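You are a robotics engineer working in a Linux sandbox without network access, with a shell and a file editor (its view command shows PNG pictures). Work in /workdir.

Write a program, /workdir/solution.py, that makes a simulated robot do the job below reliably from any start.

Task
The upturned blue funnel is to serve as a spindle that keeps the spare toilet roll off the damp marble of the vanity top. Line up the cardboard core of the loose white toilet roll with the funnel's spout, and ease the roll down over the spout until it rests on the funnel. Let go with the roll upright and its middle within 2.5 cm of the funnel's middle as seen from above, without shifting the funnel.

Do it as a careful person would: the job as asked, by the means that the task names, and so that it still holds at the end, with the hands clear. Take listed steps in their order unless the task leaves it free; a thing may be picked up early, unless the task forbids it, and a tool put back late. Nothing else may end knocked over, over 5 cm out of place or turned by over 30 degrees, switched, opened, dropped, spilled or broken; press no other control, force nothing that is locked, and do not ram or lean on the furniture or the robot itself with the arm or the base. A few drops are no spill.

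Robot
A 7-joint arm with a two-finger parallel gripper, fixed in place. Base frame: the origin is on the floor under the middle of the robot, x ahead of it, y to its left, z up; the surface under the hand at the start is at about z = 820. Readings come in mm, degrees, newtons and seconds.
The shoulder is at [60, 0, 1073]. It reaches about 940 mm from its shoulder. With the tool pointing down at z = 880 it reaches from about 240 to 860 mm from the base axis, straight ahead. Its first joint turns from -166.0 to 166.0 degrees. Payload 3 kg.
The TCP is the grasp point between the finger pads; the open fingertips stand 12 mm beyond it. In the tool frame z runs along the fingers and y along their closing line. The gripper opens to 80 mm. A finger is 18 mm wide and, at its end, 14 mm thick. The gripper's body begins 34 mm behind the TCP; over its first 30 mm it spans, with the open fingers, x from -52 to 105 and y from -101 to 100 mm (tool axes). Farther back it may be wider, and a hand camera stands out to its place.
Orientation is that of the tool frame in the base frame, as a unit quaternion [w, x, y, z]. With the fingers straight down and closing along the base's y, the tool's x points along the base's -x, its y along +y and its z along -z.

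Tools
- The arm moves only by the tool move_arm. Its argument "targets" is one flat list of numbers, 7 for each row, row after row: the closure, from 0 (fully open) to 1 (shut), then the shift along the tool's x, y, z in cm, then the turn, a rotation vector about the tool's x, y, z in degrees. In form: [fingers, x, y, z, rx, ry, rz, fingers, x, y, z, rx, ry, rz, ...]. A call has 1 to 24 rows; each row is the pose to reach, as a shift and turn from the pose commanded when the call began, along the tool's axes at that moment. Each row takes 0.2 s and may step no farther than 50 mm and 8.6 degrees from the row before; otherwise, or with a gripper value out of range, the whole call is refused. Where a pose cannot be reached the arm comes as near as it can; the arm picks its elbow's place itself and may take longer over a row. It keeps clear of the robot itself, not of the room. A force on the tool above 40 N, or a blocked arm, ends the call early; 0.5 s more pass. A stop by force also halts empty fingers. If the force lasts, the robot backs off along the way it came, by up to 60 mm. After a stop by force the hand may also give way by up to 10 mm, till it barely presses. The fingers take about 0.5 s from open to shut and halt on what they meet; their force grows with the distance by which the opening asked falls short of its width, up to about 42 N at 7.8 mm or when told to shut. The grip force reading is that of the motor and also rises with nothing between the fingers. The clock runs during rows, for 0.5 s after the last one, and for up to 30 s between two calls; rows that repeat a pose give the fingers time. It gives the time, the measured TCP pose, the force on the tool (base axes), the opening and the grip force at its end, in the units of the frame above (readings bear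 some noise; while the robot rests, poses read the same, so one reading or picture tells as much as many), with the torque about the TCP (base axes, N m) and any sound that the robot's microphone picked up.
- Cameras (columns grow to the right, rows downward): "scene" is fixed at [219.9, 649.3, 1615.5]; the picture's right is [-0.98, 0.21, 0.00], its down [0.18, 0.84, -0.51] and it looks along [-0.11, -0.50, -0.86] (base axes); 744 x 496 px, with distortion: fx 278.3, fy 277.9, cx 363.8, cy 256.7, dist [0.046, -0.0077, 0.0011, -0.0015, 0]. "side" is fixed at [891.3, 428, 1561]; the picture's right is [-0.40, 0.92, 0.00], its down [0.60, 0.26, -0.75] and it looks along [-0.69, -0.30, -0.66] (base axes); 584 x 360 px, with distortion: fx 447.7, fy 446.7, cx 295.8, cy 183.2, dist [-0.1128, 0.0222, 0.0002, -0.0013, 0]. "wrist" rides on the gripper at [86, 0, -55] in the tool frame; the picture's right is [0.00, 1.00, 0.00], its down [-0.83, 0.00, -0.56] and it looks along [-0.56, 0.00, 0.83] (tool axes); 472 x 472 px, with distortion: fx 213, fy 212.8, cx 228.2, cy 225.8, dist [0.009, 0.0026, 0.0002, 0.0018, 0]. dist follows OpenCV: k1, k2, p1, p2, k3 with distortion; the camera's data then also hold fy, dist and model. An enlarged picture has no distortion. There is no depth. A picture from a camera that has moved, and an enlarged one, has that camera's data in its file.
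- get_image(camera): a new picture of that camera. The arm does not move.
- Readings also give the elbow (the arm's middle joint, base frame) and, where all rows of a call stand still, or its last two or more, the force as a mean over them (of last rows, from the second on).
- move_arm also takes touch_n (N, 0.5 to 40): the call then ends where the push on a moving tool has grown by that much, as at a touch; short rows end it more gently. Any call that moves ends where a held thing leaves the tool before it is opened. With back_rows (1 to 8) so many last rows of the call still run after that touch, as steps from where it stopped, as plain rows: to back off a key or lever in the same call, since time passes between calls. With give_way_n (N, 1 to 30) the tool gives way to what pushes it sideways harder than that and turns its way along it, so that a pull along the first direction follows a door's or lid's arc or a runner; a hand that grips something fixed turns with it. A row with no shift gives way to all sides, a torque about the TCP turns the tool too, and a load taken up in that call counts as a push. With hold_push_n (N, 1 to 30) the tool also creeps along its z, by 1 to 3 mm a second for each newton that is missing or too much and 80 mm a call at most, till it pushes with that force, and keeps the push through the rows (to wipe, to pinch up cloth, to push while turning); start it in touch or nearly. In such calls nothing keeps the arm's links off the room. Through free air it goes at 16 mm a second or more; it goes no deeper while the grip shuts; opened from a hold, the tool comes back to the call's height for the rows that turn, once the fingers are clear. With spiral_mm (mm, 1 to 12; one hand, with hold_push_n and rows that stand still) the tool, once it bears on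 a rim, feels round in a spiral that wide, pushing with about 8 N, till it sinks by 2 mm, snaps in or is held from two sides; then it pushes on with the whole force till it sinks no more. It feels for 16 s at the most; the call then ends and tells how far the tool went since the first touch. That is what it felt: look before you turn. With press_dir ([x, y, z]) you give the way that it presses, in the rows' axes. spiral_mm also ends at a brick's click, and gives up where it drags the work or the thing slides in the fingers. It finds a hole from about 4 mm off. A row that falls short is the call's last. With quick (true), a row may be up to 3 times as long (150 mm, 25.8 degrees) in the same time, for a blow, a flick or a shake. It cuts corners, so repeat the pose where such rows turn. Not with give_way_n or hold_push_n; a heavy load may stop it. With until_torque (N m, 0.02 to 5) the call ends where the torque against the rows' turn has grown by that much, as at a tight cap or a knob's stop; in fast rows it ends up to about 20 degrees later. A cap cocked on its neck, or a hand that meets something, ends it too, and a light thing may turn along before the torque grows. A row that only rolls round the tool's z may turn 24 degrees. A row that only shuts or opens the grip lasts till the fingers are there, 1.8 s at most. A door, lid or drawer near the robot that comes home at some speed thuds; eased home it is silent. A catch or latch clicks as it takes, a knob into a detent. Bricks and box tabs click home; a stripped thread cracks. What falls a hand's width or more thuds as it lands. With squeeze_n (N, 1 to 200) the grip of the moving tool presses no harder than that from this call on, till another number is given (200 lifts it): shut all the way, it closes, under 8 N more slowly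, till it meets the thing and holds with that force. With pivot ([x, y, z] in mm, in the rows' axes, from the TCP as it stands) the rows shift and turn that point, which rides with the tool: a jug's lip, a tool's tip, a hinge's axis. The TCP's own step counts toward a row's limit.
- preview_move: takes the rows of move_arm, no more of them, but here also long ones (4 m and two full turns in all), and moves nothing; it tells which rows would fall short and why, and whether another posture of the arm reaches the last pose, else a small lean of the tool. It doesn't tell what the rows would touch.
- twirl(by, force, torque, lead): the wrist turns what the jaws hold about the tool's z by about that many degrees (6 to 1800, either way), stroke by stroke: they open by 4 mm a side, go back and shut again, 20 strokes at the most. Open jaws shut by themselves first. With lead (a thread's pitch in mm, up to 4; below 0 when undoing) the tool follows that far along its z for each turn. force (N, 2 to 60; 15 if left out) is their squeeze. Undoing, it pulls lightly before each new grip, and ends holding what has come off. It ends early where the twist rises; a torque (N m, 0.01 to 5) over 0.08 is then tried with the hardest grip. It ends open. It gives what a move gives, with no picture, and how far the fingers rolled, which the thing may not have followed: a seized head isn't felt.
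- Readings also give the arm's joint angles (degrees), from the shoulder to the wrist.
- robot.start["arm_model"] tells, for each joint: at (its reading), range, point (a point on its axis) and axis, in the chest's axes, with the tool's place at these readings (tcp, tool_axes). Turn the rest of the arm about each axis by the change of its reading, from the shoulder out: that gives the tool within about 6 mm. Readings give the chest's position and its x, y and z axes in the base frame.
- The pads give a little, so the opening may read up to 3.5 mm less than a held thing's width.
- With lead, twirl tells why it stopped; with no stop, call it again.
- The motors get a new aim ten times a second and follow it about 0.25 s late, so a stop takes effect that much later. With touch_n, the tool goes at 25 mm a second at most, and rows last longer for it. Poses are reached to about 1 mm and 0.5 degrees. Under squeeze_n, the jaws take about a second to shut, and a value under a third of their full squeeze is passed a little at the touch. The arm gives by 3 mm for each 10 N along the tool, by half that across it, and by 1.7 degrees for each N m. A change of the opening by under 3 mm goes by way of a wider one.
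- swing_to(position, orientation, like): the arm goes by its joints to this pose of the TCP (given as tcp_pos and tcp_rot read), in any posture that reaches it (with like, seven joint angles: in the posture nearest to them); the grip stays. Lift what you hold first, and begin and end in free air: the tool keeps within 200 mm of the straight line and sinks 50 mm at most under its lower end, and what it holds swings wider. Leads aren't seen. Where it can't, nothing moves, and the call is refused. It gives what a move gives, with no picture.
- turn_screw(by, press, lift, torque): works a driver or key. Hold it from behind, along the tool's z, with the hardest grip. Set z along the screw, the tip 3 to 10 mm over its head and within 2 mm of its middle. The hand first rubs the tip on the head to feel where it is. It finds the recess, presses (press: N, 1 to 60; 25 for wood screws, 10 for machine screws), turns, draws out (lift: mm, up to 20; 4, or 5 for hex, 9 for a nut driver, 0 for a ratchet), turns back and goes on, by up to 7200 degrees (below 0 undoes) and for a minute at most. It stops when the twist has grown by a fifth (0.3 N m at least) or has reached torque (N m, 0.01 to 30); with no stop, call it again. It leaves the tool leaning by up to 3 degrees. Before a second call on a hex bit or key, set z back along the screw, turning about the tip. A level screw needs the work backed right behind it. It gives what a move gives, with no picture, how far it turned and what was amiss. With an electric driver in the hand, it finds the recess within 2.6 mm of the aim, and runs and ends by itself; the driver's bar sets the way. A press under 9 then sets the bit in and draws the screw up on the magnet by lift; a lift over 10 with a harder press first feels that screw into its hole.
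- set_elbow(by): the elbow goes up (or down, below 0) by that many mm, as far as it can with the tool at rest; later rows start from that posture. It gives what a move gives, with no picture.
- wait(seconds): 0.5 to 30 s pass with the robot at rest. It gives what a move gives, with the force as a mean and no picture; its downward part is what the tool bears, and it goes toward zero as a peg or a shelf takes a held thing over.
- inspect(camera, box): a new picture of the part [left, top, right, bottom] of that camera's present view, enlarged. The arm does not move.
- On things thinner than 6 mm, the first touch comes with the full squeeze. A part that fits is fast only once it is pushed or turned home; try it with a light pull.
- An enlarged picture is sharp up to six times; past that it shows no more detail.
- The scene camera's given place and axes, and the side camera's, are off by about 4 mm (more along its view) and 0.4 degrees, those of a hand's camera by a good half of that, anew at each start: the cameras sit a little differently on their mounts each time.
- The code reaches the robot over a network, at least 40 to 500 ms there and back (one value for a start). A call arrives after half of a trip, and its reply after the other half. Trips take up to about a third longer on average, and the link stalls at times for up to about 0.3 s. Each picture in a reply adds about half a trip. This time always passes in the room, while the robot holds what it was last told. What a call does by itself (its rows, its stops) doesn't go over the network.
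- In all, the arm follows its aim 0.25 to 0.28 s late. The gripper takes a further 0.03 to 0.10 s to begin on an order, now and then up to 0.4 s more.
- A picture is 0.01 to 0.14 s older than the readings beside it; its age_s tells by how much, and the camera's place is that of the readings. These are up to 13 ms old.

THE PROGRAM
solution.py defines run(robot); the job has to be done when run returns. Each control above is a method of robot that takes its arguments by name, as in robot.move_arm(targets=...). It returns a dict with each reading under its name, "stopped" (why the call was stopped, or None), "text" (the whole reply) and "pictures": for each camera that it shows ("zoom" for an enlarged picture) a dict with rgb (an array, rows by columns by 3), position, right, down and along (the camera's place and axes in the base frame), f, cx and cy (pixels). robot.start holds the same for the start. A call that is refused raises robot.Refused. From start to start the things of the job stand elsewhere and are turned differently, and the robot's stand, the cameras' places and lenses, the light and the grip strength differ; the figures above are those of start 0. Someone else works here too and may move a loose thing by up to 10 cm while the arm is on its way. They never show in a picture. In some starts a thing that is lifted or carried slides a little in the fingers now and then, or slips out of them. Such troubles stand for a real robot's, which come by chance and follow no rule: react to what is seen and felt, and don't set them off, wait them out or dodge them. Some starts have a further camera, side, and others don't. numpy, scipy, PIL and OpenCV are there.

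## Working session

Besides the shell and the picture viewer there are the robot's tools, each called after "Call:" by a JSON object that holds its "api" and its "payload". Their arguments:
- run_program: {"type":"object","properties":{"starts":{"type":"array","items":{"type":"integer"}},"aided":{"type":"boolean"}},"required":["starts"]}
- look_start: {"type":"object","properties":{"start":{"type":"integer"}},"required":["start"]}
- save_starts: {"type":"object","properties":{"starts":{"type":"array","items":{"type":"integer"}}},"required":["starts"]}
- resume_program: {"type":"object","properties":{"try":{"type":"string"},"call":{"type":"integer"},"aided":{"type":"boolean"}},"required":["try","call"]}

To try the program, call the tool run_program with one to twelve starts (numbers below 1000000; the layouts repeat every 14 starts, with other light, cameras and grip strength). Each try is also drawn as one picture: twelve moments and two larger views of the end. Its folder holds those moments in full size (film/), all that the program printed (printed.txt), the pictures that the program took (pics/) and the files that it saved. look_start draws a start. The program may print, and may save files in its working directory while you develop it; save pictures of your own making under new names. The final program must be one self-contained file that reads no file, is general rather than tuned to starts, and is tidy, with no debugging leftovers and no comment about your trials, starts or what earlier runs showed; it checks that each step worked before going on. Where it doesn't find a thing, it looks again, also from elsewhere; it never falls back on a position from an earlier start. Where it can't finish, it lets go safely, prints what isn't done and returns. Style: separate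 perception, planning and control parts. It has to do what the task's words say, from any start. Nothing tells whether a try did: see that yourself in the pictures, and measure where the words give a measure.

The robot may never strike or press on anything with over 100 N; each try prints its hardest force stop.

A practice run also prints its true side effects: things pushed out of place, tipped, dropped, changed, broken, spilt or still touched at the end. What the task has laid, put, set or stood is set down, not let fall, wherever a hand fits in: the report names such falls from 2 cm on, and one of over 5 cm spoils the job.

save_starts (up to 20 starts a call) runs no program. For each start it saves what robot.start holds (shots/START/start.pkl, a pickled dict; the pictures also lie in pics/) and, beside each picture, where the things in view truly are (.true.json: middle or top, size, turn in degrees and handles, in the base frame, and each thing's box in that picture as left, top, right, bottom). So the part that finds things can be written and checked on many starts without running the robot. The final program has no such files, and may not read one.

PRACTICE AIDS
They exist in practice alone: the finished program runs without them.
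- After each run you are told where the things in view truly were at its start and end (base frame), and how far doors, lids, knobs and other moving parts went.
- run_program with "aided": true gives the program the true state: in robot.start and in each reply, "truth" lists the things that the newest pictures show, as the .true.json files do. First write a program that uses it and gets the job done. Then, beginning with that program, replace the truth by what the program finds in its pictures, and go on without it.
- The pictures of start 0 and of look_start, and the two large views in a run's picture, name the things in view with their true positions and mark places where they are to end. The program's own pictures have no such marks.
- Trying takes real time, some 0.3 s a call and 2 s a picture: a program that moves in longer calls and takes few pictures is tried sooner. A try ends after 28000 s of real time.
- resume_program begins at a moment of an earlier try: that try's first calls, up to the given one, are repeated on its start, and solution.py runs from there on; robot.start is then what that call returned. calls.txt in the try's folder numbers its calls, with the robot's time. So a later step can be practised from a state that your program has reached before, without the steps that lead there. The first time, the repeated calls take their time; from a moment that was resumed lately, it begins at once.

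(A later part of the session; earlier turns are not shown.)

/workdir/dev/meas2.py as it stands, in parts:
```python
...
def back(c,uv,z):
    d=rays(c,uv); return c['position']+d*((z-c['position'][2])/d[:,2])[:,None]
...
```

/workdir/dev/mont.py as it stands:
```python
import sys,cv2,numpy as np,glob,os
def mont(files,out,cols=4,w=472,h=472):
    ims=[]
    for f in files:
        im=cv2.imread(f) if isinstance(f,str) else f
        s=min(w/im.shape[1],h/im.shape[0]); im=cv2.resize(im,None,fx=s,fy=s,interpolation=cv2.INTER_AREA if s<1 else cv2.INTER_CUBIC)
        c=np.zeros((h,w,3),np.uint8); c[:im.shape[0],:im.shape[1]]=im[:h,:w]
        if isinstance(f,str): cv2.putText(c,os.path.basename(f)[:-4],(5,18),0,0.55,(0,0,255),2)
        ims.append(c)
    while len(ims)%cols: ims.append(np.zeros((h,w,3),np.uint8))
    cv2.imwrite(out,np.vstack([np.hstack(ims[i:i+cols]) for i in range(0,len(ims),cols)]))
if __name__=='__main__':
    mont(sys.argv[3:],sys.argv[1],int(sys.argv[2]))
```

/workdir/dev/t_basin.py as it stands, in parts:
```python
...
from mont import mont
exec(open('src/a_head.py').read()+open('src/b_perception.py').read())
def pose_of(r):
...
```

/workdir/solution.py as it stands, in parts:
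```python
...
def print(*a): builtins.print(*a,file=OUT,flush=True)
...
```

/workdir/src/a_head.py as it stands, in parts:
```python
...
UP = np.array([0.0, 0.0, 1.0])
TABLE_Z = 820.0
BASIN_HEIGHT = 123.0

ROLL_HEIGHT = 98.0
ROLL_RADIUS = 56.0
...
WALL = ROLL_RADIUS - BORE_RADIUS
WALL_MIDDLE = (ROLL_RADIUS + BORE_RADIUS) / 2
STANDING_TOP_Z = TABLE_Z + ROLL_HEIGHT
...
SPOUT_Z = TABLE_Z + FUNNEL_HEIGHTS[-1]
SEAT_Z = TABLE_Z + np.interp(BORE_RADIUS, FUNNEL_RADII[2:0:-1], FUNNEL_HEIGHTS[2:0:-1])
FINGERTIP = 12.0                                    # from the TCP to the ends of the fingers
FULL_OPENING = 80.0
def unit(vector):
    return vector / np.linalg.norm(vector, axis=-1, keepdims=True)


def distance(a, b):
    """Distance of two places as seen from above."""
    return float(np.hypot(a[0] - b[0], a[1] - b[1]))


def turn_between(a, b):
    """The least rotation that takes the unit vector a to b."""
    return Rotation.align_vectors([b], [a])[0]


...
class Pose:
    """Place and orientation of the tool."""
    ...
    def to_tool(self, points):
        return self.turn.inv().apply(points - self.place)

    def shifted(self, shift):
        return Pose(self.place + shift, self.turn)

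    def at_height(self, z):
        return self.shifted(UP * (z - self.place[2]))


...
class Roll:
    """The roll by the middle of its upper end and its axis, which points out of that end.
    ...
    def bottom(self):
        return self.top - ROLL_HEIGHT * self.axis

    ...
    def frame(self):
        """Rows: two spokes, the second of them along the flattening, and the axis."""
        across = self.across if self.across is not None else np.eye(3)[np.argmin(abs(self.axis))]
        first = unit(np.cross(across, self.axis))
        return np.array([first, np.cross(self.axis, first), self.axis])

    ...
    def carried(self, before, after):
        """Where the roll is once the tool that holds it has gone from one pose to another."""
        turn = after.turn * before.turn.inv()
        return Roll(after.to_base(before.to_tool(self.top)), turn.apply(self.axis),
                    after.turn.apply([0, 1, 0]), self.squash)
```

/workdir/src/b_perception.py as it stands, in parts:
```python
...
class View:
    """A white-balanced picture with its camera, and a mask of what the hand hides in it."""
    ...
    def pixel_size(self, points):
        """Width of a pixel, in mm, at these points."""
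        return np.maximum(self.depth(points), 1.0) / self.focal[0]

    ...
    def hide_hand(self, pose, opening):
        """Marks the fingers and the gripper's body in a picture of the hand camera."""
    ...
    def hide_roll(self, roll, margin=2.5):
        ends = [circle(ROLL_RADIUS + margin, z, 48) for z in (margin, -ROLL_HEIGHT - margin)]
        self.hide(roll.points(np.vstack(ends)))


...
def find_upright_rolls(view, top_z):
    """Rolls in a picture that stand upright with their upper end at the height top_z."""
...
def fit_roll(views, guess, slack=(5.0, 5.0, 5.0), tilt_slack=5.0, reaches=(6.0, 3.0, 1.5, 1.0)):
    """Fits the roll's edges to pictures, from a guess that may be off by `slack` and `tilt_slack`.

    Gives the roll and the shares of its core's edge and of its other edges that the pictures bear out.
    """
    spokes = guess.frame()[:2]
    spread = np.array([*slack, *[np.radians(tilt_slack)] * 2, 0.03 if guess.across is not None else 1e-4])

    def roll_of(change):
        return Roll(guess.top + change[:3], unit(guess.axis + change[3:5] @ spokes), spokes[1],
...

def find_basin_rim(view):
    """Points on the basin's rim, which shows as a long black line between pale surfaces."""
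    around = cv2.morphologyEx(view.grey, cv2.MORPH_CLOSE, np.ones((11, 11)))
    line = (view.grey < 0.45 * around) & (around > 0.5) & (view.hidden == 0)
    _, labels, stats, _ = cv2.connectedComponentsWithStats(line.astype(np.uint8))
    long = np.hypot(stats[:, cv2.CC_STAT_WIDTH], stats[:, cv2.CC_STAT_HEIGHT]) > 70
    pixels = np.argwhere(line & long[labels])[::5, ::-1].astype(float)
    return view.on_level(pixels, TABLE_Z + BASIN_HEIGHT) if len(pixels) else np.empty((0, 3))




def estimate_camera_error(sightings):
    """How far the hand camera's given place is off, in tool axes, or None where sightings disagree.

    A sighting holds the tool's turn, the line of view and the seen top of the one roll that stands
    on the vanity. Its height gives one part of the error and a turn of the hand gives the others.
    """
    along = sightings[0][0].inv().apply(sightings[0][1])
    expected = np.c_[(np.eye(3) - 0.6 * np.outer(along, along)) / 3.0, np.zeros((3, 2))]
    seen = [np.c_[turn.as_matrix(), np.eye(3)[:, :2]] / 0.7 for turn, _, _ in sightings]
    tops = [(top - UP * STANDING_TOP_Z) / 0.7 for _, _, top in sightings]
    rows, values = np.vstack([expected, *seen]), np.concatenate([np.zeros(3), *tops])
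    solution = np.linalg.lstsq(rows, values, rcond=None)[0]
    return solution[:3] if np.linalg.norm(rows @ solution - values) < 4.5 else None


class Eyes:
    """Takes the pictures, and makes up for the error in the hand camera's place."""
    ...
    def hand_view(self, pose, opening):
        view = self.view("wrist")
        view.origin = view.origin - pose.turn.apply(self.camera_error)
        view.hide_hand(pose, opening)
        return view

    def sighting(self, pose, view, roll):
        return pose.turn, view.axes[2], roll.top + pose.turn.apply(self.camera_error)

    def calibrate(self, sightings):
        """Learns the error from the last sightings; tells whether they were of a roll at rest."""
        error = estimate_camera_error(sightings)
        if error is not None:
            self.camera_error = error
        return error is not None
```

View /workdir/dev/m.png

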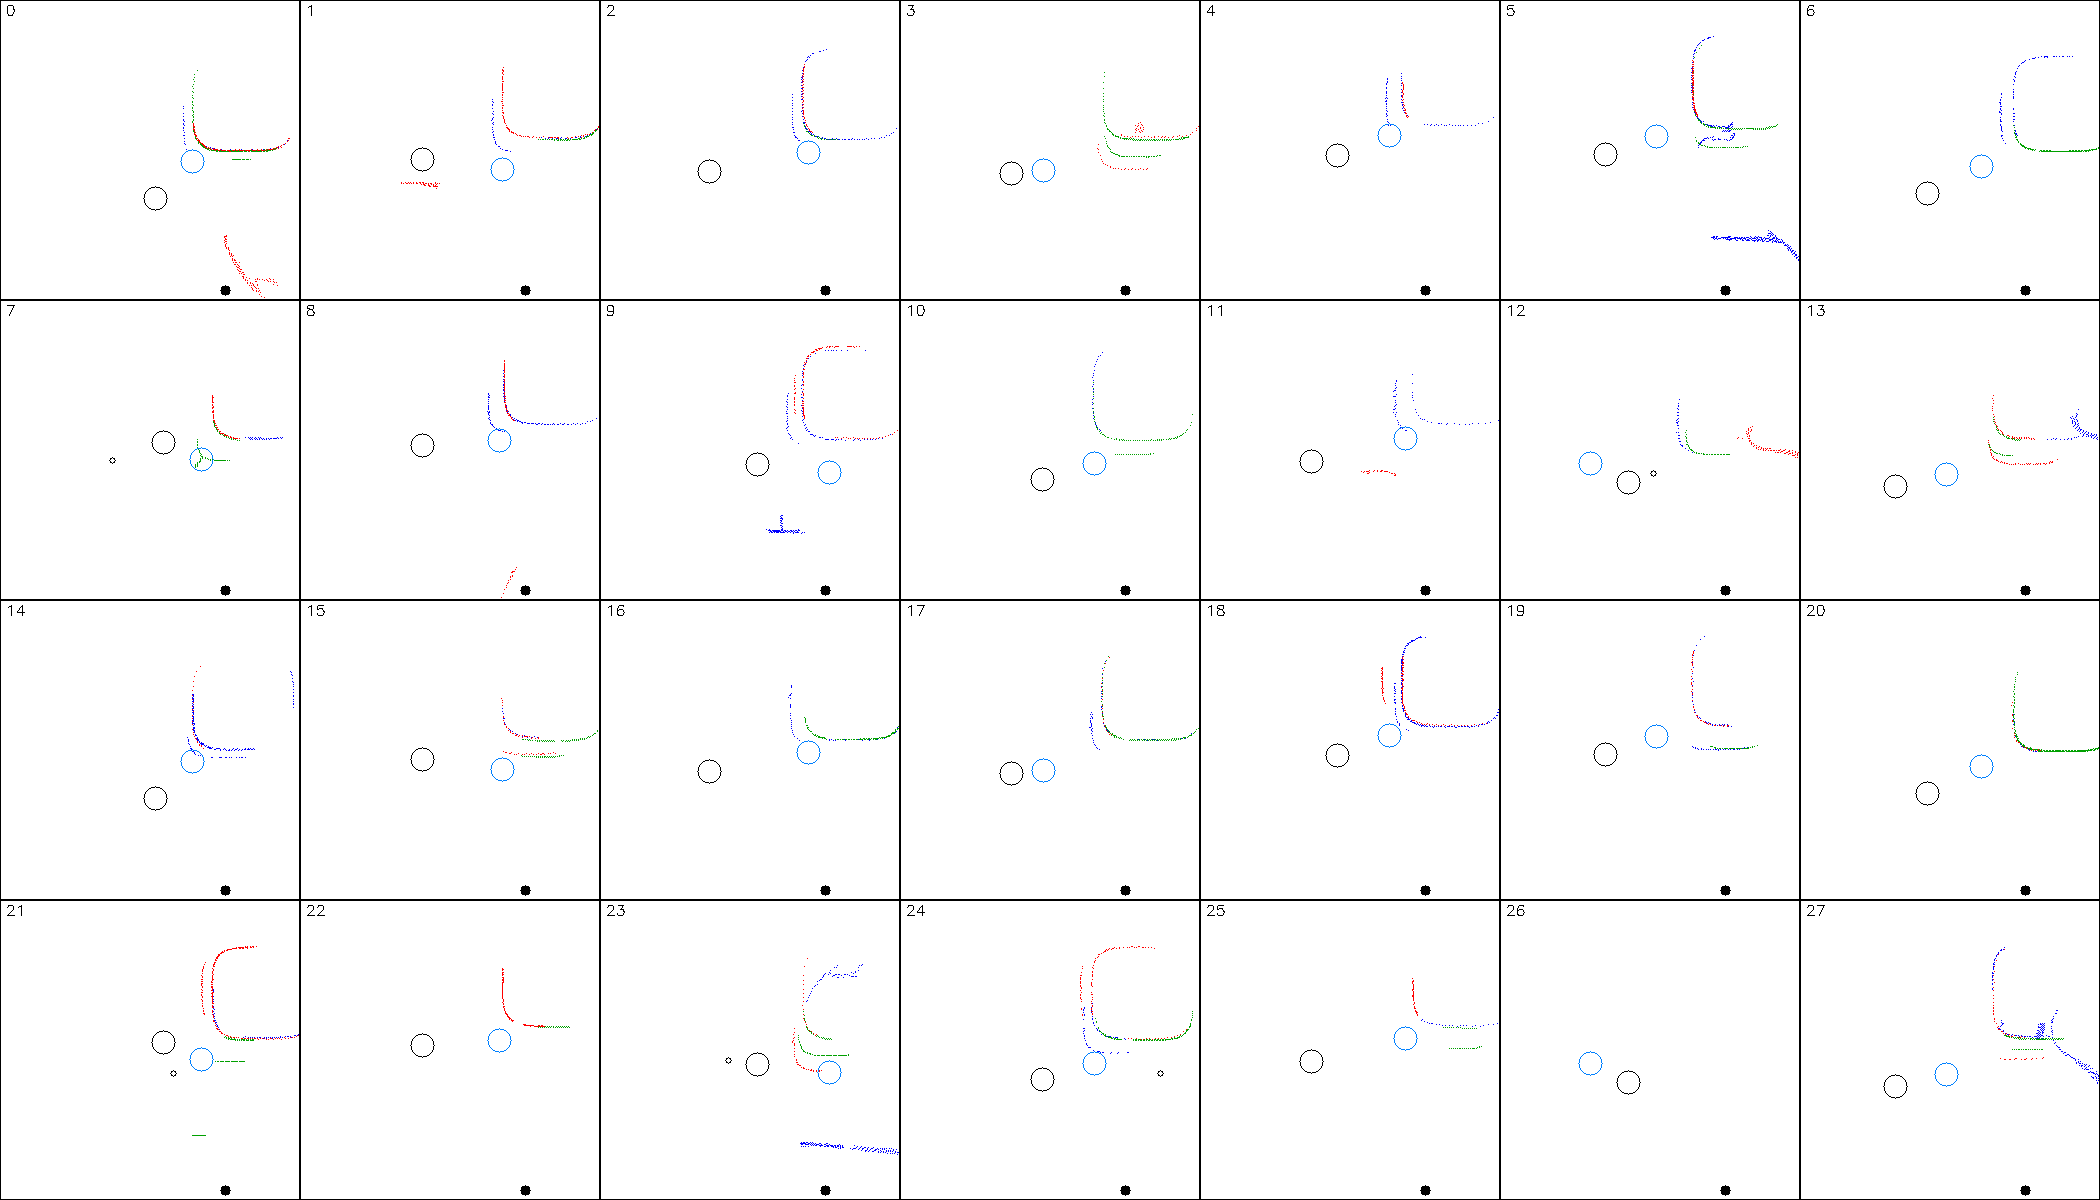

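```bash
cd /workdir && python3 - <<'EOF'
s=open('src/b_perception.py').read()
a=s.index('def find_basin_rim'); b=s.index('def estimate_camera_error')
s=s[:a]+s[b:]
open('src/b_perception.py','w').write(s)
s=open('src/a_head.py').read()
s=s.replace('BASIN_HEIGHT = 123.0\n','')
open('src/a_head.py','w').write(s)
EOF
cat > src/c_planning.py <<'EOF'


# ------------------------------------------------------------------------------------ planning

SHOULDER = np.array([60.0, 0.0, 1073.0])
WRIST_FROM_TCP = (88.0, 207.0)                      # toward the shoulder and up, with the fingers down
WRIST_REACH = 712.0
FINGERS_DOWN = Rotation.from_euler("y", 180, degrees=True)
YAWS = np.arange(-30.0, 141.0, 10.0)                # these keep the gripper's bulk away from the wall
BODY_LOW, BODY_HIGH = np.array([-52.0, -101.0]), np.array([105.0, 100.0])

PINCH_DEPTH = 25.0                                  # keeps the fingertips above the spout's tip
PINCH_OPENING = 60.0
HOVER = 42.0                                        # of the fingertips over the roll: the core shows whole
CARRY_BOTTOM_Z = SPOUT_Z + 25.0
TRAVEL_Z = CARRY_BOTTOM_Z + ROLL_HEIGHT - PINCH_DEPTH + FINGERTIP
SURVEY_Z = 1200.0


def yawed(yaw):
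    return Rotation.from_euler("z", yaw, degrees=True) * FINGERS_DOWN


def yaw_of(pose):
    x, y, _ = pose.turn.apply([0, 1, 0])
    return float(np.degrees(np.arctan2(-x, y)))


def spare_reach(place):
    """How much farther out than this place the tool could go with its fingers down."""
    rise = place[2] + WRIST_FROM_TCP[1] - SHOULDER[2]
    return np.sqrt(max(WRIST_REACH ** 2 - rise ** 2, 0.0)) + WRIST_FROM_TCP[0] - distance(place, SHOULDER)


def within_reach(pose):
    outward = unit((pose.place - SHOULDER) * [1, 1, 0])
    return pose.shifted(outward * min(spare_reach(pose.place), 0.0))


def pinch_pose(roll, yaw, depth):
    """The tool astride the roll's wall with its fingertips so deep in the core; below 0: over it."""
    turn = yawed(yaw) if roll.tilt < 2 else turn_between(UP, roll.axis) * yawed(yaw)
    return Pose(roll.top + turn.apply([0, WALL_MIDDLE, depth - FINGERTIP]), turn)


def hanging_pose(pose, held, bottom, yaw):
    """The pose in which the roll that is held at `pose` hangs upright with its lower end at `bottom`."""
    upright = pose.turn if held.tilt < 2 else turn_between(held.axis, UP) * pose.turn
    turn = Rotation.from_euler("z", yaw - yaw_of(pose), degrees=True) * upright
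    return Pose(bottom - turn.apply(pose.to_tool(held.bottom)), turn)


def choose_yaw(top, present, spout=None, failed=()):
    """The yaw for holding a roll with its top there: in reach, clear of a spout, and little turning."""
    def cost(yaw):
        pose = pinch_pose(Roll(top, UP), yaw, PINCH_DEPTH)
        total = abs(yaw - present) / 100 + max(0.0, 25 - spare_reach(pose.at_height(TRAVEL_Z).place)) / 10
        if spout is not None:
            spot = pose.to_tool(spout)[:2]
            total += max(0.0, 45 - np.linalg.norm(spot - np.clip(spot, BODY_LOW, BODY_HIGH))) / 10
        return total + sum(abs(yaw - other) < 40 for other in failed)

    return min(YAWS, key=cost)


def other_yaw(yaw):
    """A yaw for a second look at the same thing."""
    return yaw + 60 if yaw + 60 <= YAWS[-1] else yaw - 60


def viewpoints(pose, near, holding):
    """Poses to look from, first round the place where a thing was last seen and then all over."""
    z = max(pose.place[2], TRAVEL_Z) if holding else SURVEY_Z
    if near is not None:
        for offset in ((-110, 0, 0), (-40, -130, 0), (-40, 200, 0)) if holding else ((0, 0, 0), (120, 0, 0)):
            yield within_reach(Pose(near + pose.turn.apply(offset), pose.turn).at_height(z))
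    for bearing in np.radians([40, 10, -20, 65]):
        yield Pose(SHOULDER + 480 * np.array([np.cos(bearing), np.sin(bearing), 0]), yawed(0)).at_height(z)


def held_guesses(held):
    """Where to look for the held roll: where it was, and where it may have slid to."""
    sideways = held.frame()[0]
    return [Roll(held.top - down * held.axis + aside * sideways, held.axis, held.across, held.squash)
            for down in (0, 6, 12, 18) for aside in (0, -5, 5)]


def rests_on_funnel(roll, funnel):
    return roll.tilt < 7 and distance(roll.middle, funnel) < 12 and abs(roll.bottom[2] - SEAT_Z) < 8
EOF
cat > src/d_control.py <<'EOF'


# ------------------------------------------------------------------------------------- control

CARRY_SQUEEZE = 25.0                                # N
SEAT_SQUEEZE = 4.0                                  # N: lets the core come back to its round shape
ATTEMPTS = 6


class Setback(Exception):
    """A step did not work, and the job has to be taken up again from a fresh look."""


class Unfinished(Exception):
    """The job cannot be finished."""


class Arm:
    """Moves the tool along straight lines and keeps the newest readings."""

    def __init__(self, robot):
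        self.robot = robot
        self.reading = robot.start
        self.closure = float(np.clip(1 - self.opening / FULL_OPENING, 0, 1))

    @property
    def pose(self):
        w, x, y, z = self.reading["tcp_rot"]
        return Pose(np.array(self.reading["tcp_pos"], float), Rotation.from_quat([x, y, z, w]))

    @property
    def opening(self):
        return self.reading["width"]

    @property
    def holding(self):
        return self.closure == 1 and 0.55 * WALL < self.opening < 1.2 * WALL

    def run_rows(self, rows, **options):
        """Runs rows of shifts in mm and turns in degrees; tells whether they ran to their end."""
        targets = np.c_[np.full(len(rows), self.closure), rows[:, :3] / 10, rows[:, 3:]]
        self.reading = self.robot.move_arm(targets=targets.ravel().tolist(), **options)
        return not self.reading["stopped"]

    def move(self, goal, step=35.0, **options):
        """Goes to the pose by rows of at most `step` mm; tells whether nothing stopped it."""
        for _ in range(12):
            pose = self.pose
            way = np.r_[pose.to_tool(goal.place), (pose.turn.inv() * goal.turn).as_rotvec(degrees=True)]
            count = int(np.ceil(max(np.linalg.norm(way[:3]) / step, np.linalg.norm(way[3:]) / 6, 1)))
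            shares = np.arange(1, min(count, 20) + 1) / count
            if "touch_n" not in options:
                shares = np.r_[0.3 / count, shares[:-1], shares[-1] - 0.3 / count, shares[-1]]
            if not self.run_rows(np.outer(np.r_[shares, shares[-1], shares[-1]], way), **options):
                return False
            if count <= 20:
                return True
        return False

    def open(self, opening):
        self.closure = 1 - opening / FULL_OPENING
        self.run_rows(np.zeros((3, 6)))

    def squeeze(self, force):
        self.closure = 1
        self.run_rows(np.zeros((4, 6)), squeeze_n=force)


class Job:
    """Takes the steps of the job in turn and checks each by sight or by touch."""

    def __init__(self, robot):
        self.arm, self.eyes = Arm(robot), Eyes(robot)
        self.roll = None                            # the roll as last seen
        self.grip = None                            # while the roll is held: the pose it was last seen from
        self.funnel = None                          # the foot of the funnel's axis as last seen
        self.funnel_before = None                   # the same when the roll first came down over it
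        self.picked_from = None
        self.failed_yaws = []
        self.calibrated = False
        self.survey(robot.start["pictures"])

    def survey(self, pictures):
        """Takes the places of both things from whichever of the first pictures shows them largest."""
        views = {name: View(picture) for name, picture in pictures.items()}
        views["wrist"].hide_hand(self.arm.pose, self.arm.opening)
        rolls = [(view.pixel_size(roll.top), roll) for view in views.values()
                 for roll in find_upright_rolls(view, STANDING_TOP_Z)]
        funnels = [(view.pixel_size(funnel), funnel) for view in views.values()
                   if (funnel := find_funnel(view)) is not None]
        self.roll, self.funnel = (min(found, key=lambda item: item[0], default=(0, None))[1]
                                  for found in (rolls, funnels))

    def do(self):
        if self.funnel is None:
            self.search_funnel()
        for _ in range(ATTEMPTS):
            try:
                self.pick_up()
                self.seat()
            except Setback as setback:
                print(f"Setback: {setback}.")
            self.withdraw()
            if self.check_result():
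                return
        raise Unfinished("the roll does not rest upright on the funnel")

    # Looking

    @property
    def held(self):
        return self.roll.carried(self.grip, self.arm.pose)

    def look(self):
        """A view of the hand camera. A held roll is measured anew in it, and masked."""
        view = self.eyes.hand_view(self.arm.pose, self.arm.opening)
        if self.grip is not None:
            self.check_grip()
            guess = self.held
            guess.squash = min(self.arm.opening / WALL, 1.0)
            self.roll = confirm_roll(view, held_guesses(guess)) or guess
            self.grip = self.arm.pose
            view.hide_roll(self.roll)
        return view

    def see_roll(self, view, expected=None):
        """The loose roll as a view of the hand camera shows it, or None."""
        guesses = [roll for z in (STANDING_TOP_Z, SEAT_Z + ROLL_HEIGHT) for roll in find_upright_rolls(view, z)]
        roll = confirm_roll(view, guesses if expected is None else [*guesses, expected])
        self.roll = roll or self.roll
        return roll

    def see_funnel(self, view):
        funnel = find_funnel(view)
        if funnel is not None:
            self.funnel = funnel
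        return funnel is not None

    def search(self, name, near, by_hand, by_fixed):
        """Looks with all cameras, from here and then from other places, till one finds the thing."""
        for pose in [None, *viewpoints(self.arm.pose, near, self.grip is not None)]:
            if pose is not None:
                self.travel(pose)
            if by_hand(self.look()) or any(by_fixed(self.eyes.view(camera))
                                           for camera in self.eyes.fixed_cameras):
                return
        raise Unfinished(f"the {name} cannot be found")

    def search_funnel(self):
        self.search("funnel", self.funnel, self.see_funnel, self.see_funnel)

    def search_roll(self):
        def from_afar(view):
            rolls = find_upright_rolls(view, STANDING_TOP_Z)
            self.roll = rolls[0] if rolls else self.roll
            return bool(rolls)

        self.search("upright roll", self.roll and self.roll.top, lambda view: self.see_roll(view) or from_afar(view),
                    from_afar)

    # Moving

    def check_grip(self):
        if self.grip is not None and not self.arm.holding:
            raise Setback("the roll has slipped out of the fingers")

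    def move(self, goal, **options):
        arrived = self.arm.move(goal, **options)
        self.check_grip()
        return arrived

    def travel(self, goal):
        """Goes up over everything that stands on the vanity, and then across to the goal."""
        step = 35.0 if self.grip is None else 22.0
        pose, level = self.arm.pose, min(goal.place[2], TRAVEL_Z + 20)
        legs = [within_reach(pose.at_height(level))] if pose.place[2] < level - 10 else []
        for leg in (*legs, within_reach(goal)):
            if not self.move(leg, step=step):
                raise Setback("the arm was stopped on its way")

    # The steps

    def pick_up(self):
        """Pinches the roll's wall from above and checks that it comes along."""
        yaw = self.hover_over_roll()
        goal = pinch_pose(self.roll, yaw, PINCH_DEPTH)
        self.move(pinch_pose(self.roll, yaw, -8.0), step=12.0, touch_n=4.0)
        self.expect_roll()
        self.move(goal, step=5.0, touch_n=4.0)
        if np.linalg.norm(self.arm.pose.place - goal.place) > 6:
            self.failed_yaws.append(yaw)
            raise Setback("the fingers did not get down into the core")
        self.expect_roll()
        self.arm.squeeze(CARRY_SQUEEZE)
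        if not self.arm.holding:
            raise Setback("the fingers did not close on the roll's wall")
        self.picked_from, self.grip = self.roll.bottom, self.arm.pose
        across = self.grip.turn.apply([0, 1, 0])
        self.roll = Roll(self.roll.top + across * WALL_MIDDLE * (1 - self.arm.opening / WALL), self.roll.axis, across)
        self.move(self.arm.pose.shifted(15 * self.roll.axis), step=6.0)
        self.look()

    def expect_roll(self):
        before = self.roll
        if self.see_roll(self.look(), before) is None or distance(self.roll.top, before.top) > 4:
            raise Setback("the roll is no longer under the fingers")

    def hover_over_roll(self):
        """Brings the open fingers over the roll's wall, following the roll if it is moved. Gives the yaw."""
        if self.roll is None:
            self.search_roll()
        self.arm.open(PINCH_OPENING)
        for _ in range(8):
            aimed_at = self.roll
            apart = distance(aimed_at.top, self.funnel) > ROLL_RADIUS
            yaw = choose_yaw(aimed_at.top, np.clip(yaw_of(self.arm.pose), 0, 90) if self.calibrated else 0.0,
                             self.funnel if apart else None, self.failed_yaws)
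            sightings = []
            for look_yaw in [yaw] if self.calibrated else [other_yaw(yaw), yaw]:
                hover = pinch_pose(self.roll, look_yaw, -HOVER)
                if distance(hover.place, self.arm.pose.place) > 100:
                    self.travel(hover.at_height(TRAVEL_Z))
                self.travel(hover)
                view = self.look()
                if self.see_roll(view) is None:
                    self.travel(self.arm.pose.at_height(max(TRAVEL_Z, hover.place[2])))
                    self.search_roll()
                    break
                sightings.append(self.eyes.sighting(self.arm.pose, view, self.roll))
            else:
                if not self.calibrated:
                    self.calibrated = self.eyes.calibrate(sightings)
                elif distance(self.roll.top, aimed_at.top) < 3:
                    return yaw
        raise Setback("the hand did not get over the roll")

    def seat(self):
        """Carries the roll over the spout and eases it down till it rests on the cone."""
        for _ in range(4):
            self.line_up_over_spout()
            if self.lower_over_spout() and self.touch_down():
                return
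            self.arm.squeeze(CARRY_SQUEEZE)
            self.move(self.hanging_over(self.held.bottom, CARRY_BOTTOM_Z), step=5.0)
        raise Unfinished("the roll does not go down over the spout")

    def hanging_over(self, place, bottom_z, yaw=None):
        pose = self.arm.pose
        return hanging_pose(pose, self.held, np.array([*place[:2], bottom_z]), yaw_of(pose) if yaw is None else yaw)

    def line_up_over_spout(self):
        """Brings the core over the spout, following the funnel if it is moved."""
        in_sight = False
        for _ in range(8):
            yaw = choose_yaw(self.funnel, yaw_of(self.arm.pose))
            goal = self.hanging_over(self.funnel, CARRY_BOTTOM_Z, yaw)
            self.travel(goal if in_sight else goal.shifted(goal.turn.apply([-30, 0, 0])))
            in_sight = self.see_funnel(self.look())
            if not in_sight:
                self.search_funnel()
            elif distance(self.held.bottom, self.funnel) < 3:
                return
        raise Unfinished("the roll cannot be brought over the funnel")

    def lined_up(self, slack):
        return self.see_funnel(self.look()) and distance(self.held.bottom, self.funnel) < slack

    def lower_over_spout(self):
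        """Lowers the roll by stages to just over its seat; tells whether the funnel stayed under it."""
        for bottom_z in (SPOUT_Z + 6, SPOUT_Z - 20, SEAT_Z + 14):
            if not self.move(self.hanging_over(self.funnel, bottom_z), step=5.0, touch_n=2.5):
                return False
            if not self.lined_up(7.0):
                return False
        if self.funnel_before is None:
            self.funnel_before = self.funnel
        return True

    def touch_down(self):
        """Centres the core on the cone and lowers it till the funnel bears it; tells whether it does."""
        self.arm.squeeze(SEAT_SQUEEZE)
        for _ in range(6):
            if not self.lined_up(9.0):
                return False
            if abs(self.held.bottom[2] - SEAT_Z) < 6:
                return True
            if distance(self.held.bottom, self.funnel) > 1.0:
                self.move(self.hanging_over(self.funnel, self.held.bottom[2]), step=1.5)
            self.move(self.hanging_over(self.funnel, SEAT_Z - 4), step=1.0, touch_n=1.5)
        return False

    def withdraw(self):
        """Opens the fingers and draws them straight back. A roll that still hangs is set down first."""
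        if self.grip is not None:
            if self.arm.holding and not rests_on_funnel(self.held, self.funnel):
                self.put_back()
            self.roll, self.grip = self.held, None
            self.roll.across, self.roll.squash = None, 1.0
        self.arm.open(PINCH_OPENING)
        pose = self.arm.pose
        if pose.place[2] < TRAVEL_Z - 40:
            self.arm.move(pose.shifted(pose.turn.apply([0, 0, -40])), step=5.0)
        self.arm.move(within_reach(self.arm.pose.at_height(max(TRAVEL_Z - 10, self.arm.pose.place[2]))))

    def put_back(self):
        """Sets the held roll down where it was taken from."""
        self.arm.move(self.hanging_over(self.held.bottom, CARRY_BOTTOM_Z), step=10.0)
        self.arm.move(self.hanging_over(self.picked_from, CARRY_BOTTOM_Z), step=22.0)
        self.arm.move(self.hanging_over(self.picked_from, TABLE_Z - 5), step=5.0, touch_n=2.5)

    def check_result(self):
        """Looks where the roll is now; tells whether it rests on the funnel."""
        view = self.look()
        if self.see_roll(view, self.roll) is None:
            self.search_roll()
            return False
        view.hide_roll(self.roll)
        self.see_funnel(view)
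        return rests_on_funnel(self.roll, self.funnel)


def run(robot):
    job = Job(robot)
    try:
        job.do()
    except (Unfinished, Setback, robot.Refused) as trouble:
        job.withdraw()
        print(f"Not done: {trouble}.")
        return
    shift = distance(job.funnel, job.funnel_before) if job.funnel_before is not None else 0.0
    print(f"The roll rests on the funnel, {distance(job.roll.middle, job.funnel):.0f} mm from its axis and "
          f"{job.roll.tilt:.0f} degrees from upright; the funnel has moved by {shift:.0f} mm.")
EOF
cat > dev/wrap.py <<'EOF'


# ---- development wrapper
import pickle, traceback, time as _time, sys as _sys
_run = run
class Proxy:
    def __init__(s, robot):
        s._r = robot; s.start = robot.start; s.Refused = robot.Refused; s.log = [('start', {}, robot.start)]; s.f = open('trace.txt', 'w'); s.n = 0
    def __getattr__(s, name):
        def call(**kw):
            where = []; fr = _sys._getframe(1)
            while fr is not None and fr.f_code.co_name != 'do':
                where.append(fr.f_code.co_name); fr = fr.f_back
            where = '<'.join(w for w in where if w not in ('run_rows', 'view', 'hand_view', 'move'))[:70]
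            r = getattr(s._r, name)(**kw); s.n += 1
            s.log.append((name, kw, r))
            if name == 'get_image':
                t = ' '.join(f"{x['name'][:4]}{x['centre']}y{x['yaw']}t{x['tilt']}" for x in r.get('truth', []) if x['name'] in ('toilet roll', 'funnel'))
                print(s.n, 'img', kw['camera'], where, t, file=s.f, flush=True)
            elif 'tcp_pos' in r:
                o = {k: v for k, v in kw.items() if k != 'targets'}
                print(s.n, name[:4], where, o or '', 't', r['time'], r['tcp_pos'], 'yaw %.0f' % yaw_of(Pose(None, Rotation.from_quat(np.roll(r['tcp_rot'], -1)))), 'w', r['width'], r['force'], (r['stopped'] or '')[:70], file=s.f, flush=True)
            return r
        return call
def run(robot):
    global confirm_roll, find_funnel, estimate_camera_error
    p = Proxy(robot)
    np.set_printoptions(precision=1, suppress=True)
    c0, f0, e0 = confirm_roll, find_funnel, estimate_camera_error
    def c1(view, guesses):
        r = c0(view, guesses)
        print('      roll', None if r is None else f'mid {r.middle} bottom {r.bottom} tilt {r.tilt:.1f} sq {r.squash:.2f}', 'of', len(guesses), file=p.f); return r
    def f1(view):
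        r = f0(view); print('      funnel', r, file=p.f); return r
    def e1(x):
        r = e0(x); print('      camera error', r, file=p.f); return r
    confirm_roll, find_funnel, estimate_camera_error = c1, f1, e1
    try:
        _run(p)
    except Exception:
        traceback.print_exc(file=_sys.stdout)
    p.f.close()
    pickle.dump(p.log, open('log.pkl', 'wb'))
EOF
cat > dev/build.sh <<'EOF'
#!/bin/sh
# build.sh [dev]
cd /workdir
cat src/a_head.py src/b_perception.py src/c_planning.py src/d_control.py > solution.py
[ "$1" = dev ] && cat dev/wrap.py >> solution.py
python3 -m py_compile solution.py && wc -l solution.py
rm -rf __pycache__
EOF
chmod +x dev/build.sh; dev/build.sh dev; python3 -V; python3 -m pyflakes solution.py 2>&1 | head
```

```text
910 solution.py
Python 3.13.15
python3.13: No module named pyflakes
```

Call:
{"api": "run_program", "payload": {"starts": [60,61], "aided": true}}

```text
start 60: the program ran to its end; ended at 62 s after 40 calls; force stops 0; side effects: none; picture: runs/012_start60/film.png
truly, at the start (base frame, mm): toilet roll middle [538.0, 437.0, 869.0], turned -175.0 degrees; funnel middle [620.0, 179.0, 882.0], turned -179.0 degrees
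truly, at the end (base frame, mm): toilet roll middle [629.0, 177.0, 925.0], turned -177.0 degrees; funnel middle [620.0, 179.0, 882.0], turned -179.0 degrees; middle vanity drawer middle [517.0, 310.0, 733.0], slid to 0.0 (shut 0.0, open 300.0)
truly, parts that move: middle vanity drawer slides from 0 (shut) to 300 (open) mm: 0 at the start, 0 to 0 on the way, 0 at the end; left vanity drawer slides from 0 (shut) to 220 (open) mm: 0 at the start, 0 to 0 on the way, 0 at the end
The roll rests on the funnel, 3 mm from its axis and 2 degrees from upright; the funnel has moved by 0 mm.

start 61: the program ran to its end; ended at 98 s after 60 calls; force stops 0; side effects: none; picture: runs/012_start61/film.png
truly, at the start (base frame, mm): toilet roll middle [544.0, 599.0, 869.0], turned -88.0 degrees; funnel middle [615.0, 344.0, 882.0], turned -153.0 degrees
truly, at the end (base frame, mm): toilet roll middle [628.0, 348.0, 926.0], turned -85.0 degrees; funnel middle [617.0, 344.0, 882.0], turned -152.0 degrees
truly, parts that move: middle vanity drawer slides from 0 (shut) to 300 (open) mm: 0 at the start, 0 to 0 on the way, 0 at the end; left vanity drawer slides from 0 (shut) to 220 (open) mm: 0 at the start, 0 to 0 on the way, 0 at the end
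Setback: the roll has slipped out of the fingers.
The roll rests on the funnel, 2 mm from its axis and 2 degrees from upright; the funnel has moved by 2 mm.
```

```bash
cd /workdir && cut -c1-230 runs/012_start61/trace.txt
```

```text
      funnel [619.4 341.1 820. ]
      funnel [619.7 350.8 820. ]
      funnel [622.5 349.3 820. ]
1 move open<hover_over_roll<pick_up  t 2.5 [85.0, 505.7, 1205.2] yaw -0 w 60.1 [-0.5, 0.7, 0.2] 
2 move travel<hover_over_roll<pick_up  t 8.2 [443.2, 554.6, 1080.3] yaw 117 w 60.1 [0.4, -0.3, 0.3] 
3 move travel<hover_over_roll<pick_up  t 10.5 [515.1, 562.9, 1054.3] yaw 140 w 60.1 [0.6, 0.4, -0.3] 
4 move travel<hover_over_roll<pick_up  t 12.6 [514.5, 564.1, 972.0] yaw 140 w 60.1 [-0.5, 0.7, 0.0] 
5 img wrist look<hover_over_roll<pick_up toil[544.0, 599.0, 869.0]y-88.0t0 funn[615.0, 344.0, 882.0]y-153.0t0
      roll mid [540.2 598.8 864.9] bottom [540.  598.6 815.9] tilt 0.4 sq 1.00 of 1
6 move travel<hover_over_roll<pick_up  t 16.8 [502.6, 605.5, 967.3] yaw 80 w 60.1 [-0.2, 0.0, 0.5] 
7 img wrist look<hover_over_roll<pick_up toil[544.0, 599.0, 869.0]y-88.0t0 funn[615.0, 344.0, 882.0]y-153.0t0
      roll mid [541.4 601.3 864.8] bottom [541.5 601.2 815.8] tilt 0.2 sq 1.00 of 1
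      camera error [-1.7  1.8  4.1]
8 move travel<hover_over_roll<pick_up  t 19.2 [503.6, 600.9, 968.3] yaw 90 w 60.1 [0.2, 0.1, 0.4] 
9 img wrist look<hover_over_roll<pick_up toil[544.0, 599.0, 869.0]y-88.0t0 funn[615.0, 344.0, 882.0]y-153.0t0
      roll mid [542.9 599.3 869.2] bottom [542.9 599.2 820.2] tilt 0.1 sq 1.00 of 1
10 move pick_up {'touch_n': 4.0} t 21.9 [505.0, 600.3, 938.9] yaw 90 w 60.1 [0.2, 1.0, -0.6] 
11 img wrist look<expect_roll<pick_up toil[544.0, 599.0, 869.0]y-88.0t0 funn[615.0, 344.0, 882.0]y-153.0t0
      roll mid [542.9 599.3 869.3] bottom [543.1 599.2 820.3] tilt 0.3 sq 1.00 of 1
12 move pick_up {'touch_n': 4.0} t 25.0 [504.2, 599.2, 905.1] yaw 90 w 60.1 [-0.3, 0.6, 0.8] 
13 img wrist look<expect_roll<pick_up toil[544.0, 599.0, 869.0]y-88.0t0 funn[615.0, 344.0, 882.0]y-153.0t0
      roll mid [543.3 599.8 869.8] bottom [543.7 599.8 820.8] tilt 0.5 sq 1.00 of 1
14 move squeeze<pick_up {'squeeze_n': 25.0} t 27.4 [504.1, 598.9, 905.3] yaw 90 w 30.5 [-0.1, 1.0, 0.5] 
15 move pick_up  t 29.4 [504.7, 598.4, 920.5] yaw 90 w 30.5 [0.4, -0.1, -0.8] 
16 img wrist look<pick_up toil[542.0, 598.0, 884.0]y-88.0t0 funn[615.0, 344.0, 882.0]y-153.0t0
      roll mid [535.9 598.9 884.3] bottom [535.8 598.9 835.3] tilt 0.2 sq 0.85 of 12
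17 move travel<line_up_over_spout<seat  t 32.3 [504.7, 599.5, 1038.6] yaw 90 w 0.0 [-0.1, -0.7, -0.4] stopped in row 9: the held thing left the tool; the commanded pose is 
18 move open<withdraw  t 34.0 [504.7, 599.8, 1038.5] yaw 90 w 59.6 [-1.0, -0.2, 0.3] 
19 move withdraw  t 35.6 [504.7, 599.4, 1044.9] yaw 90 w 59.6 [-0.2, 0.4, 0.2] 
20 img wrist look<check_result toil[541.0, 599.0, 869.0]y-84.0t0 funn[615.0, 344.0, 882.0]y-153.0t0
      roll mid [539.2 598.9 868.3] bottom [539.  598.9 819.3] tilt 0.2 sq 1.00 of 2
      funnel None
21 move open<hover_over_roll<pick_up  t 37.4 [504.7, 599.4, 1044.9] yaw 90 w 59.6 [0.5, 0.0, 0.0] 
22 move travel<hover_over_roll<pick_up  t 39.5 [502.6, 600.3, 971.1] yaw 90 w 59.6 [0.2, -0.3, 1.0] 
23 img wrist look<hover_over_roll<pick_up toil[541.0, 599.0, 869.0]y-84.0t0 funn[615.0, 344.0, 882.0]y-153.0t0
      roll None of 0
24 move travel<hover_over_roll<pick_up  t 42.1 [501.3, 599.0, 1054.4] yaw 90 w 59.6 [-0.4, 0.3, -0.1] 
25 move travel<hover_over_roll<pick_up  t 43.7 [501.9, 600.0, 1055.4] yaw 90 w 59.6 [0.2, 0.8, -0.7] 
26 img wrist look<search<search_roll<hover_over_roll<pick_up toil[541.0, 599.0, 869.0]y-84.0t0 funn[615.0, 344.0, 882.0]y-153.0t0
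      roll mid [539.3 598.9 868.2] bottom [539.2 598.8 819.2] tilt 0.2 sq 1.00 of 1
27 move travel<hover_over_roll<pick_up  t 46.3 [502.6, 599.4, 971.1] yaw 90 w 59.6 [-0.4, 0.4, 0.1] 
28 img wrist look<hover_over_roll<pick_up toil[541.0, 599.0, 869.0]y-84.0t0 funn[615.0, 344.0, 882.0]y-153.0t0
      roll None of 0
29 move travel<hover_over_roll<pick_up  t 48.7 [503.2, 598.6, 1055.9] yaw 90 w 59.6 [0.1, 0.0, -0.2] 
30 move travel<hover_over_roll<pick_up  t 50.3 [502.5, 599.2, 1054.8] yaw 90 w 59.6 [-0.3, -0.4, 0.0] 
31 img wrist look<search<search_roll<hover_over_roll<pick_up toil[541.0, 599.0, 869.0]y-84.0t0 funn[615.0, 344.0, 882.0]y-153.0t0
      roll mid [539.4 599.1 868.3] bottom [539.3 599.  819.3] tilt 0.2 sq 1.00 of 1
32 move travel<hover_over_roll<pick_up  t 52.8 [500.8, 599.8, 971.1] yaw 90 w 59.6 [0.2, 0.2, 0.4] 
33 img wrist look<hover_over_roll<pick_up toil[541.0, 599.0, 869.0]y-84.0t0 funn[615.0, 344.0, 882.0]y-153.0t0
      roll mid [539.6 599.1 869. ] bottom [539.6 599.  820. ] tilt 0.1 sq 1.00 of 1
34 move pick_up {'touch_n': 4.0} t 55.7 [500.5, 599.1, 937.2] yaw 90 w 59.6 [0.3, 0.6, -1.0] 
35 img wrist look<expect_roll<pick_up toil[541.0, 599.0, 869.0]y-84.0t0 funn[615.0, 344.0, 882.0]y-153.0t0
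      roll mid [539.7 599.2 869.3] bottom [539.9 599.2 820.3] tilt 0.3 sq 1.00 of 1
36 move pick_up {'touch_n': 4.0} t 58.6 [502.6, 599.6, 905.9] yaw 90 w 59.6 [-0.3, 0.1, 0.5] 
37 img wrist look<expect_roll<pick_up toil[541.0, 599.0, 869.0]y-84.0t0 funn[615.0, 344.0, 882.0]y-153.0t0
      roll mid [539.6 599.7 869.6] bottom [539.9 599.5 820.6] tilt 0.4 sq 1.00 of 1
38 move squeeze<pick_up {'squeeze_n': 25.0} t 61.1 [502.7, 599.6, 906.2] yaw 90 w 30.4 [-0.1, -1.0, 0.0] 
39 move pick_up  t 63.2 [502.4, 599.6, 920.6] yaw 90 w 30.4 [-0.5, 0.5, -1.2] 
40 img wrist look<pick_up toil[540.0, 600.0, 883.0]y-84.0t0 funn[615.0, 344.0, 882.0]y-153.0t0
      roll mid [535.3 599.9 882.3] bottom [535.6 599.3 833.3] tilt 0.7 sq 0.85 of 12
41 move travel<line_up_over_spout<seat  t 66.5 [502.0, 599.6, 1057.6] yaw 90 w 30.4 [0.4, 0.1, -1.0] 
42 move travel<line_up_over_spout<seat  t 70.3 [585.5, 371.7, 1056.6] yaw 90 w 30.4 [-0.2, 0.5, -0.9] 
43 img wrist look<line_up_over_spout<seat toil[623.0, 372.0, 1019.0]y-84.0t0 funn[615.0, 344.0, 882.0]y-153.0t0
      roll mid [ 618.  372. 1018.] bottom [618.1 371.4 969. ] tilt 0.7 sq 0.86 of 12
      funnel [622.3 348.  820. ]
44 move travel<line_up_over_spout<seat  t 72.9 [590.0, 348.5, 1057.8] yaw 90 w 30.4 [-0.5, -0.3, -0.7] 
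45 img wrist look<line_up_over_spout<seat toil[627.0, 348.0, 1020.0]y-84.0t0 funn[615.0, 344.0, 882.0]y-153.0t0
      roll mid [ 622.6  348.7 1019.4] bottom [622.8 348.1 970.4] tilt 0.7 sq 0.86 of 12
      funnel [622.5 348.8 820. ]
46 move lower_over_spout<seat {'touch_n': 2.5} t 75.3 [589.9, 348.2, 1038.5] yaw 90 w 30.4 [-0.5, -0.4, -1.0] 
47 img wrist look<lined_up<lower_over_spout<seat toil[627.0, 348.0, 1001.0]y-84.0t0 funn[615.0, 344.0, 882.0]y-153.0t0
      roll mid [ 622.8  348.3 1000.1] bottom [623.  347.8 951.1] tilt 0.7 sq 0.86 of 12
      funnel [622.5 348.6 820. ]
48 move lower_over_spout<seat {'touch_n': 2.5} t 78.4 [589.4, 350.0, 1012.5] yaw 90 w 30.4 [-0.3, -0.1, -1.2] 
49 img wrist look<lined_up<lower_over_spout<seat toil[627.0, 349.0, 975.0]y-84.0t0 funn[615.0, 344.0, 882.0]y-153.0t0
      roll mid [622.1 349.9 974.5] bottom [622.2 349.4 925.5] tilt 0.6 sq 0.86 of 12
      funnel [622.2 348.9 820. ]
50 move lower_over_spout<seat {'touch_n': 2.5} t 81.9 [589.1, 349.2, 976.4] yaw 90 w 30.4 [-0.2, 0.9, -0.6] 
51 img wrist look<lined_up<lower_over_spout<seat toil[626.0, 349.0, 939.0]y-84.0t0 funn[615.0, 344.0, 882.0]y-153.0t0
      roll mid [621.6 349.4 938.1] bottom [621.7 348.9 889.1] tilt 0.6 sq 0.86 of 12
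      funnel [622.3 349.2 820. ]
52 move squeeze<touch_down<seat {'squeeze_n': 4.0} t 84.1 [588.8, 349.5, 976.3] yaw 90 w 32.7 [0.1, 0.5, -1.3] 
53 img wrist look<lined_up<touch_down<seat toil[626.0, 349.0, 939.0]y-85.0t0 funn[615.0, 344.0, 882.0]y-153.0t0
      roll mid [622.1 349.3 939.7] bottom [621.8 349.2 890.7] tilt 0.4 sq 0.92 of 12
      funnel [623.6 349.1 820. ]
54 move touch_down<seat  t 86.6 [590.7, 348.2, 976.2] yaw 90 w 33.1 [0.9, 0.6, -2.2] 
55 move touch_down<seat {'touch_n': 1.5} t 90.0 [590.5, 349.0, 965.3] yaw 90 w 33.1 [-0.6, -0.1, -0.2] stopped in row 14: the force on the tool changed by as much as was ask
56 img wrist look<lined_up<touch_down<seat toil[628.0, 348.0, 928.0]y-85.0t0 funn[617.0, 344.0, 882.0]y-152.0t0
      roll mid [624.2 348.9 928.7] bottom [624.1 349.1 879.7] tilt 0.3 sq 0.92 of 12
      funnel [623.6 349.  820. ]
57 move open<withdraw  t 92.3 [590.5, 349.0, 965.3] yaw 90 w 60.6 [-0.7, -0.5, 0.8] 
58 move withdraw  t 95.5 [590.6, 349.4, 1004.5] yaw 90 w 60.6 [0.7, -0.6, -1.0] 
59 move withdraw  t 97.4 [590.5, 349.1, 1045.1] yaw 90 w 60.6 [-0.2, 0.0, 0.2] 
60 img wrist look<check_result toil[628.0, 348.0, 926.0]y-85.0t2 funn[617.0, 344.0, 882.0]y-152.0t0
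      roll mid [626.6 348.4 925.6] bottom [624.8 348.8 876.6] tilt 2.2 sq 1.00 of 2
      funnel [624.1 348.3 820. ]
```

View /workdir/runs/012_start61/film.png

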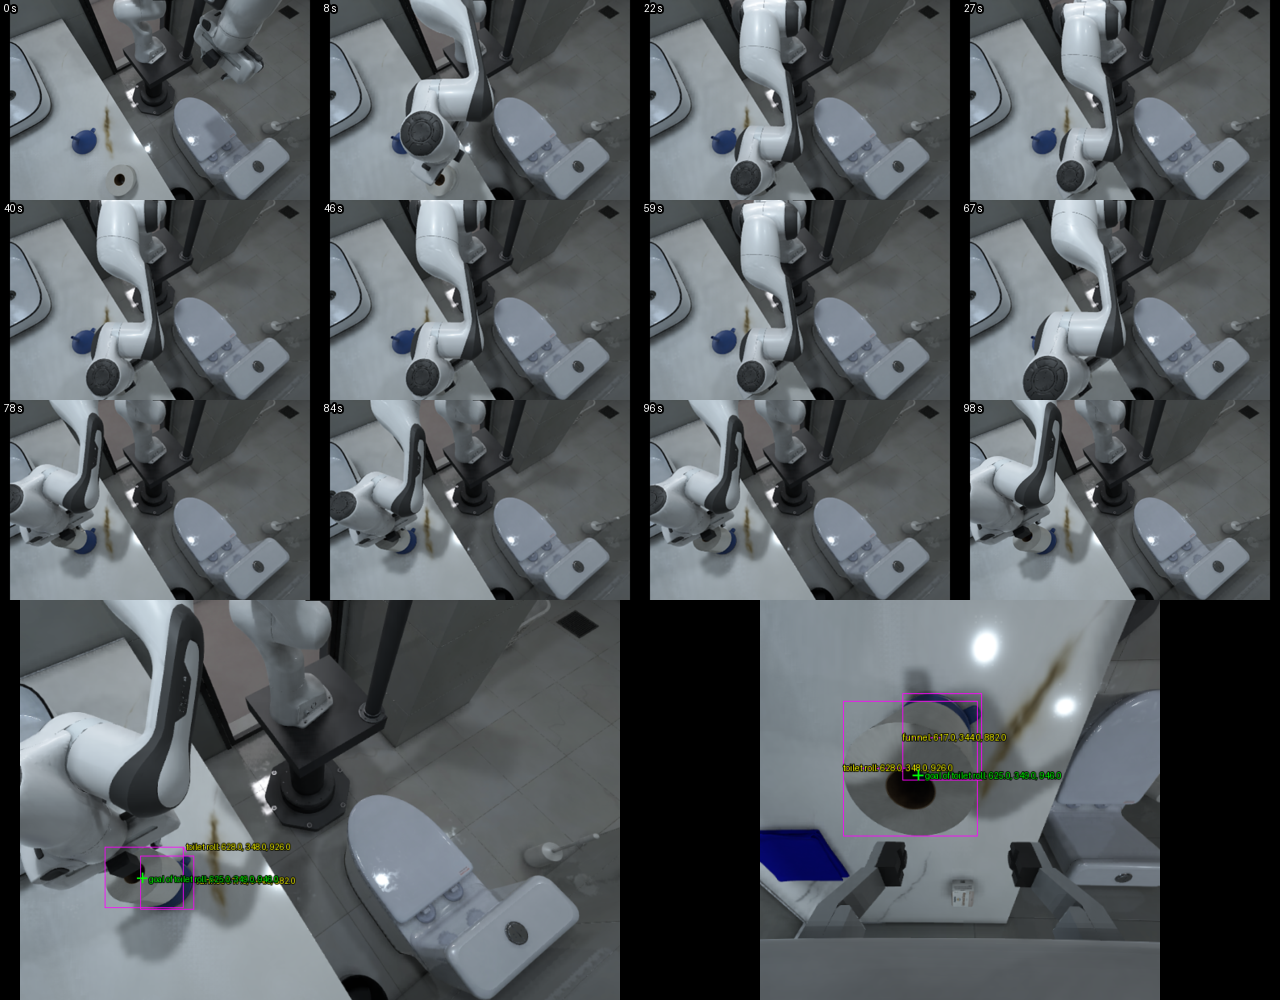

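```bash
cd /workdir && ls runs/012_start61/pics | grep png | tr '\n' ' '; python3 dev/mont.py dev/m.png 3 runs/012_start61/pics/{009,023,028,033,053,060}_wrist.png
```

```text
000_scene.png 000_side.png 000_wrist.png 006_wrist.png 009_wrist.png 011_wrist.png 014_wrist.png 016_wrist.png 020_wrist.png 025_wrist.png 029_wrist.png 032_wrist.png 035_wrist.png 038_wrist.png 041_wrist.png 043_wrist.png 046_wrist.png 049_wrist.png 053_wrist.png 056_wrist.png 058_wrist.png 061_wrist.png 063_wrist.png 066_wrist.png 070_wrist.png 075_wrist.png [ WARN:0@0.035] global loadsave.cpp:275 findDecoder imread_('runs/012_start61/pics/023_wrist.png'): can't open/read file: check file path/integrity
Traceback (most recent call last):
  File "/workdir/dev/mont.py", line 13, in <module>
    mont(sys.argv[3:],sys.argv[1],int(sys.argv[2]))
    ~~~~^^^^^^^^^^^^^^^^^^^^^^^^^^^^^^^^^^^^^^^^^^^
  File "/workdir/dev/mont.py", line 6, in mont
    s=min(w/im.shape[1],h/im.shape[0]); im=cv2.resize(im,None,fx=s,fy=s,interpolation=cv2.INTER_AREA if s<1 else cv2.INTER_CUBIC)
            ^^^^^^^^
AttributeError: 'NoneType' object has no attribute 'shape'
```

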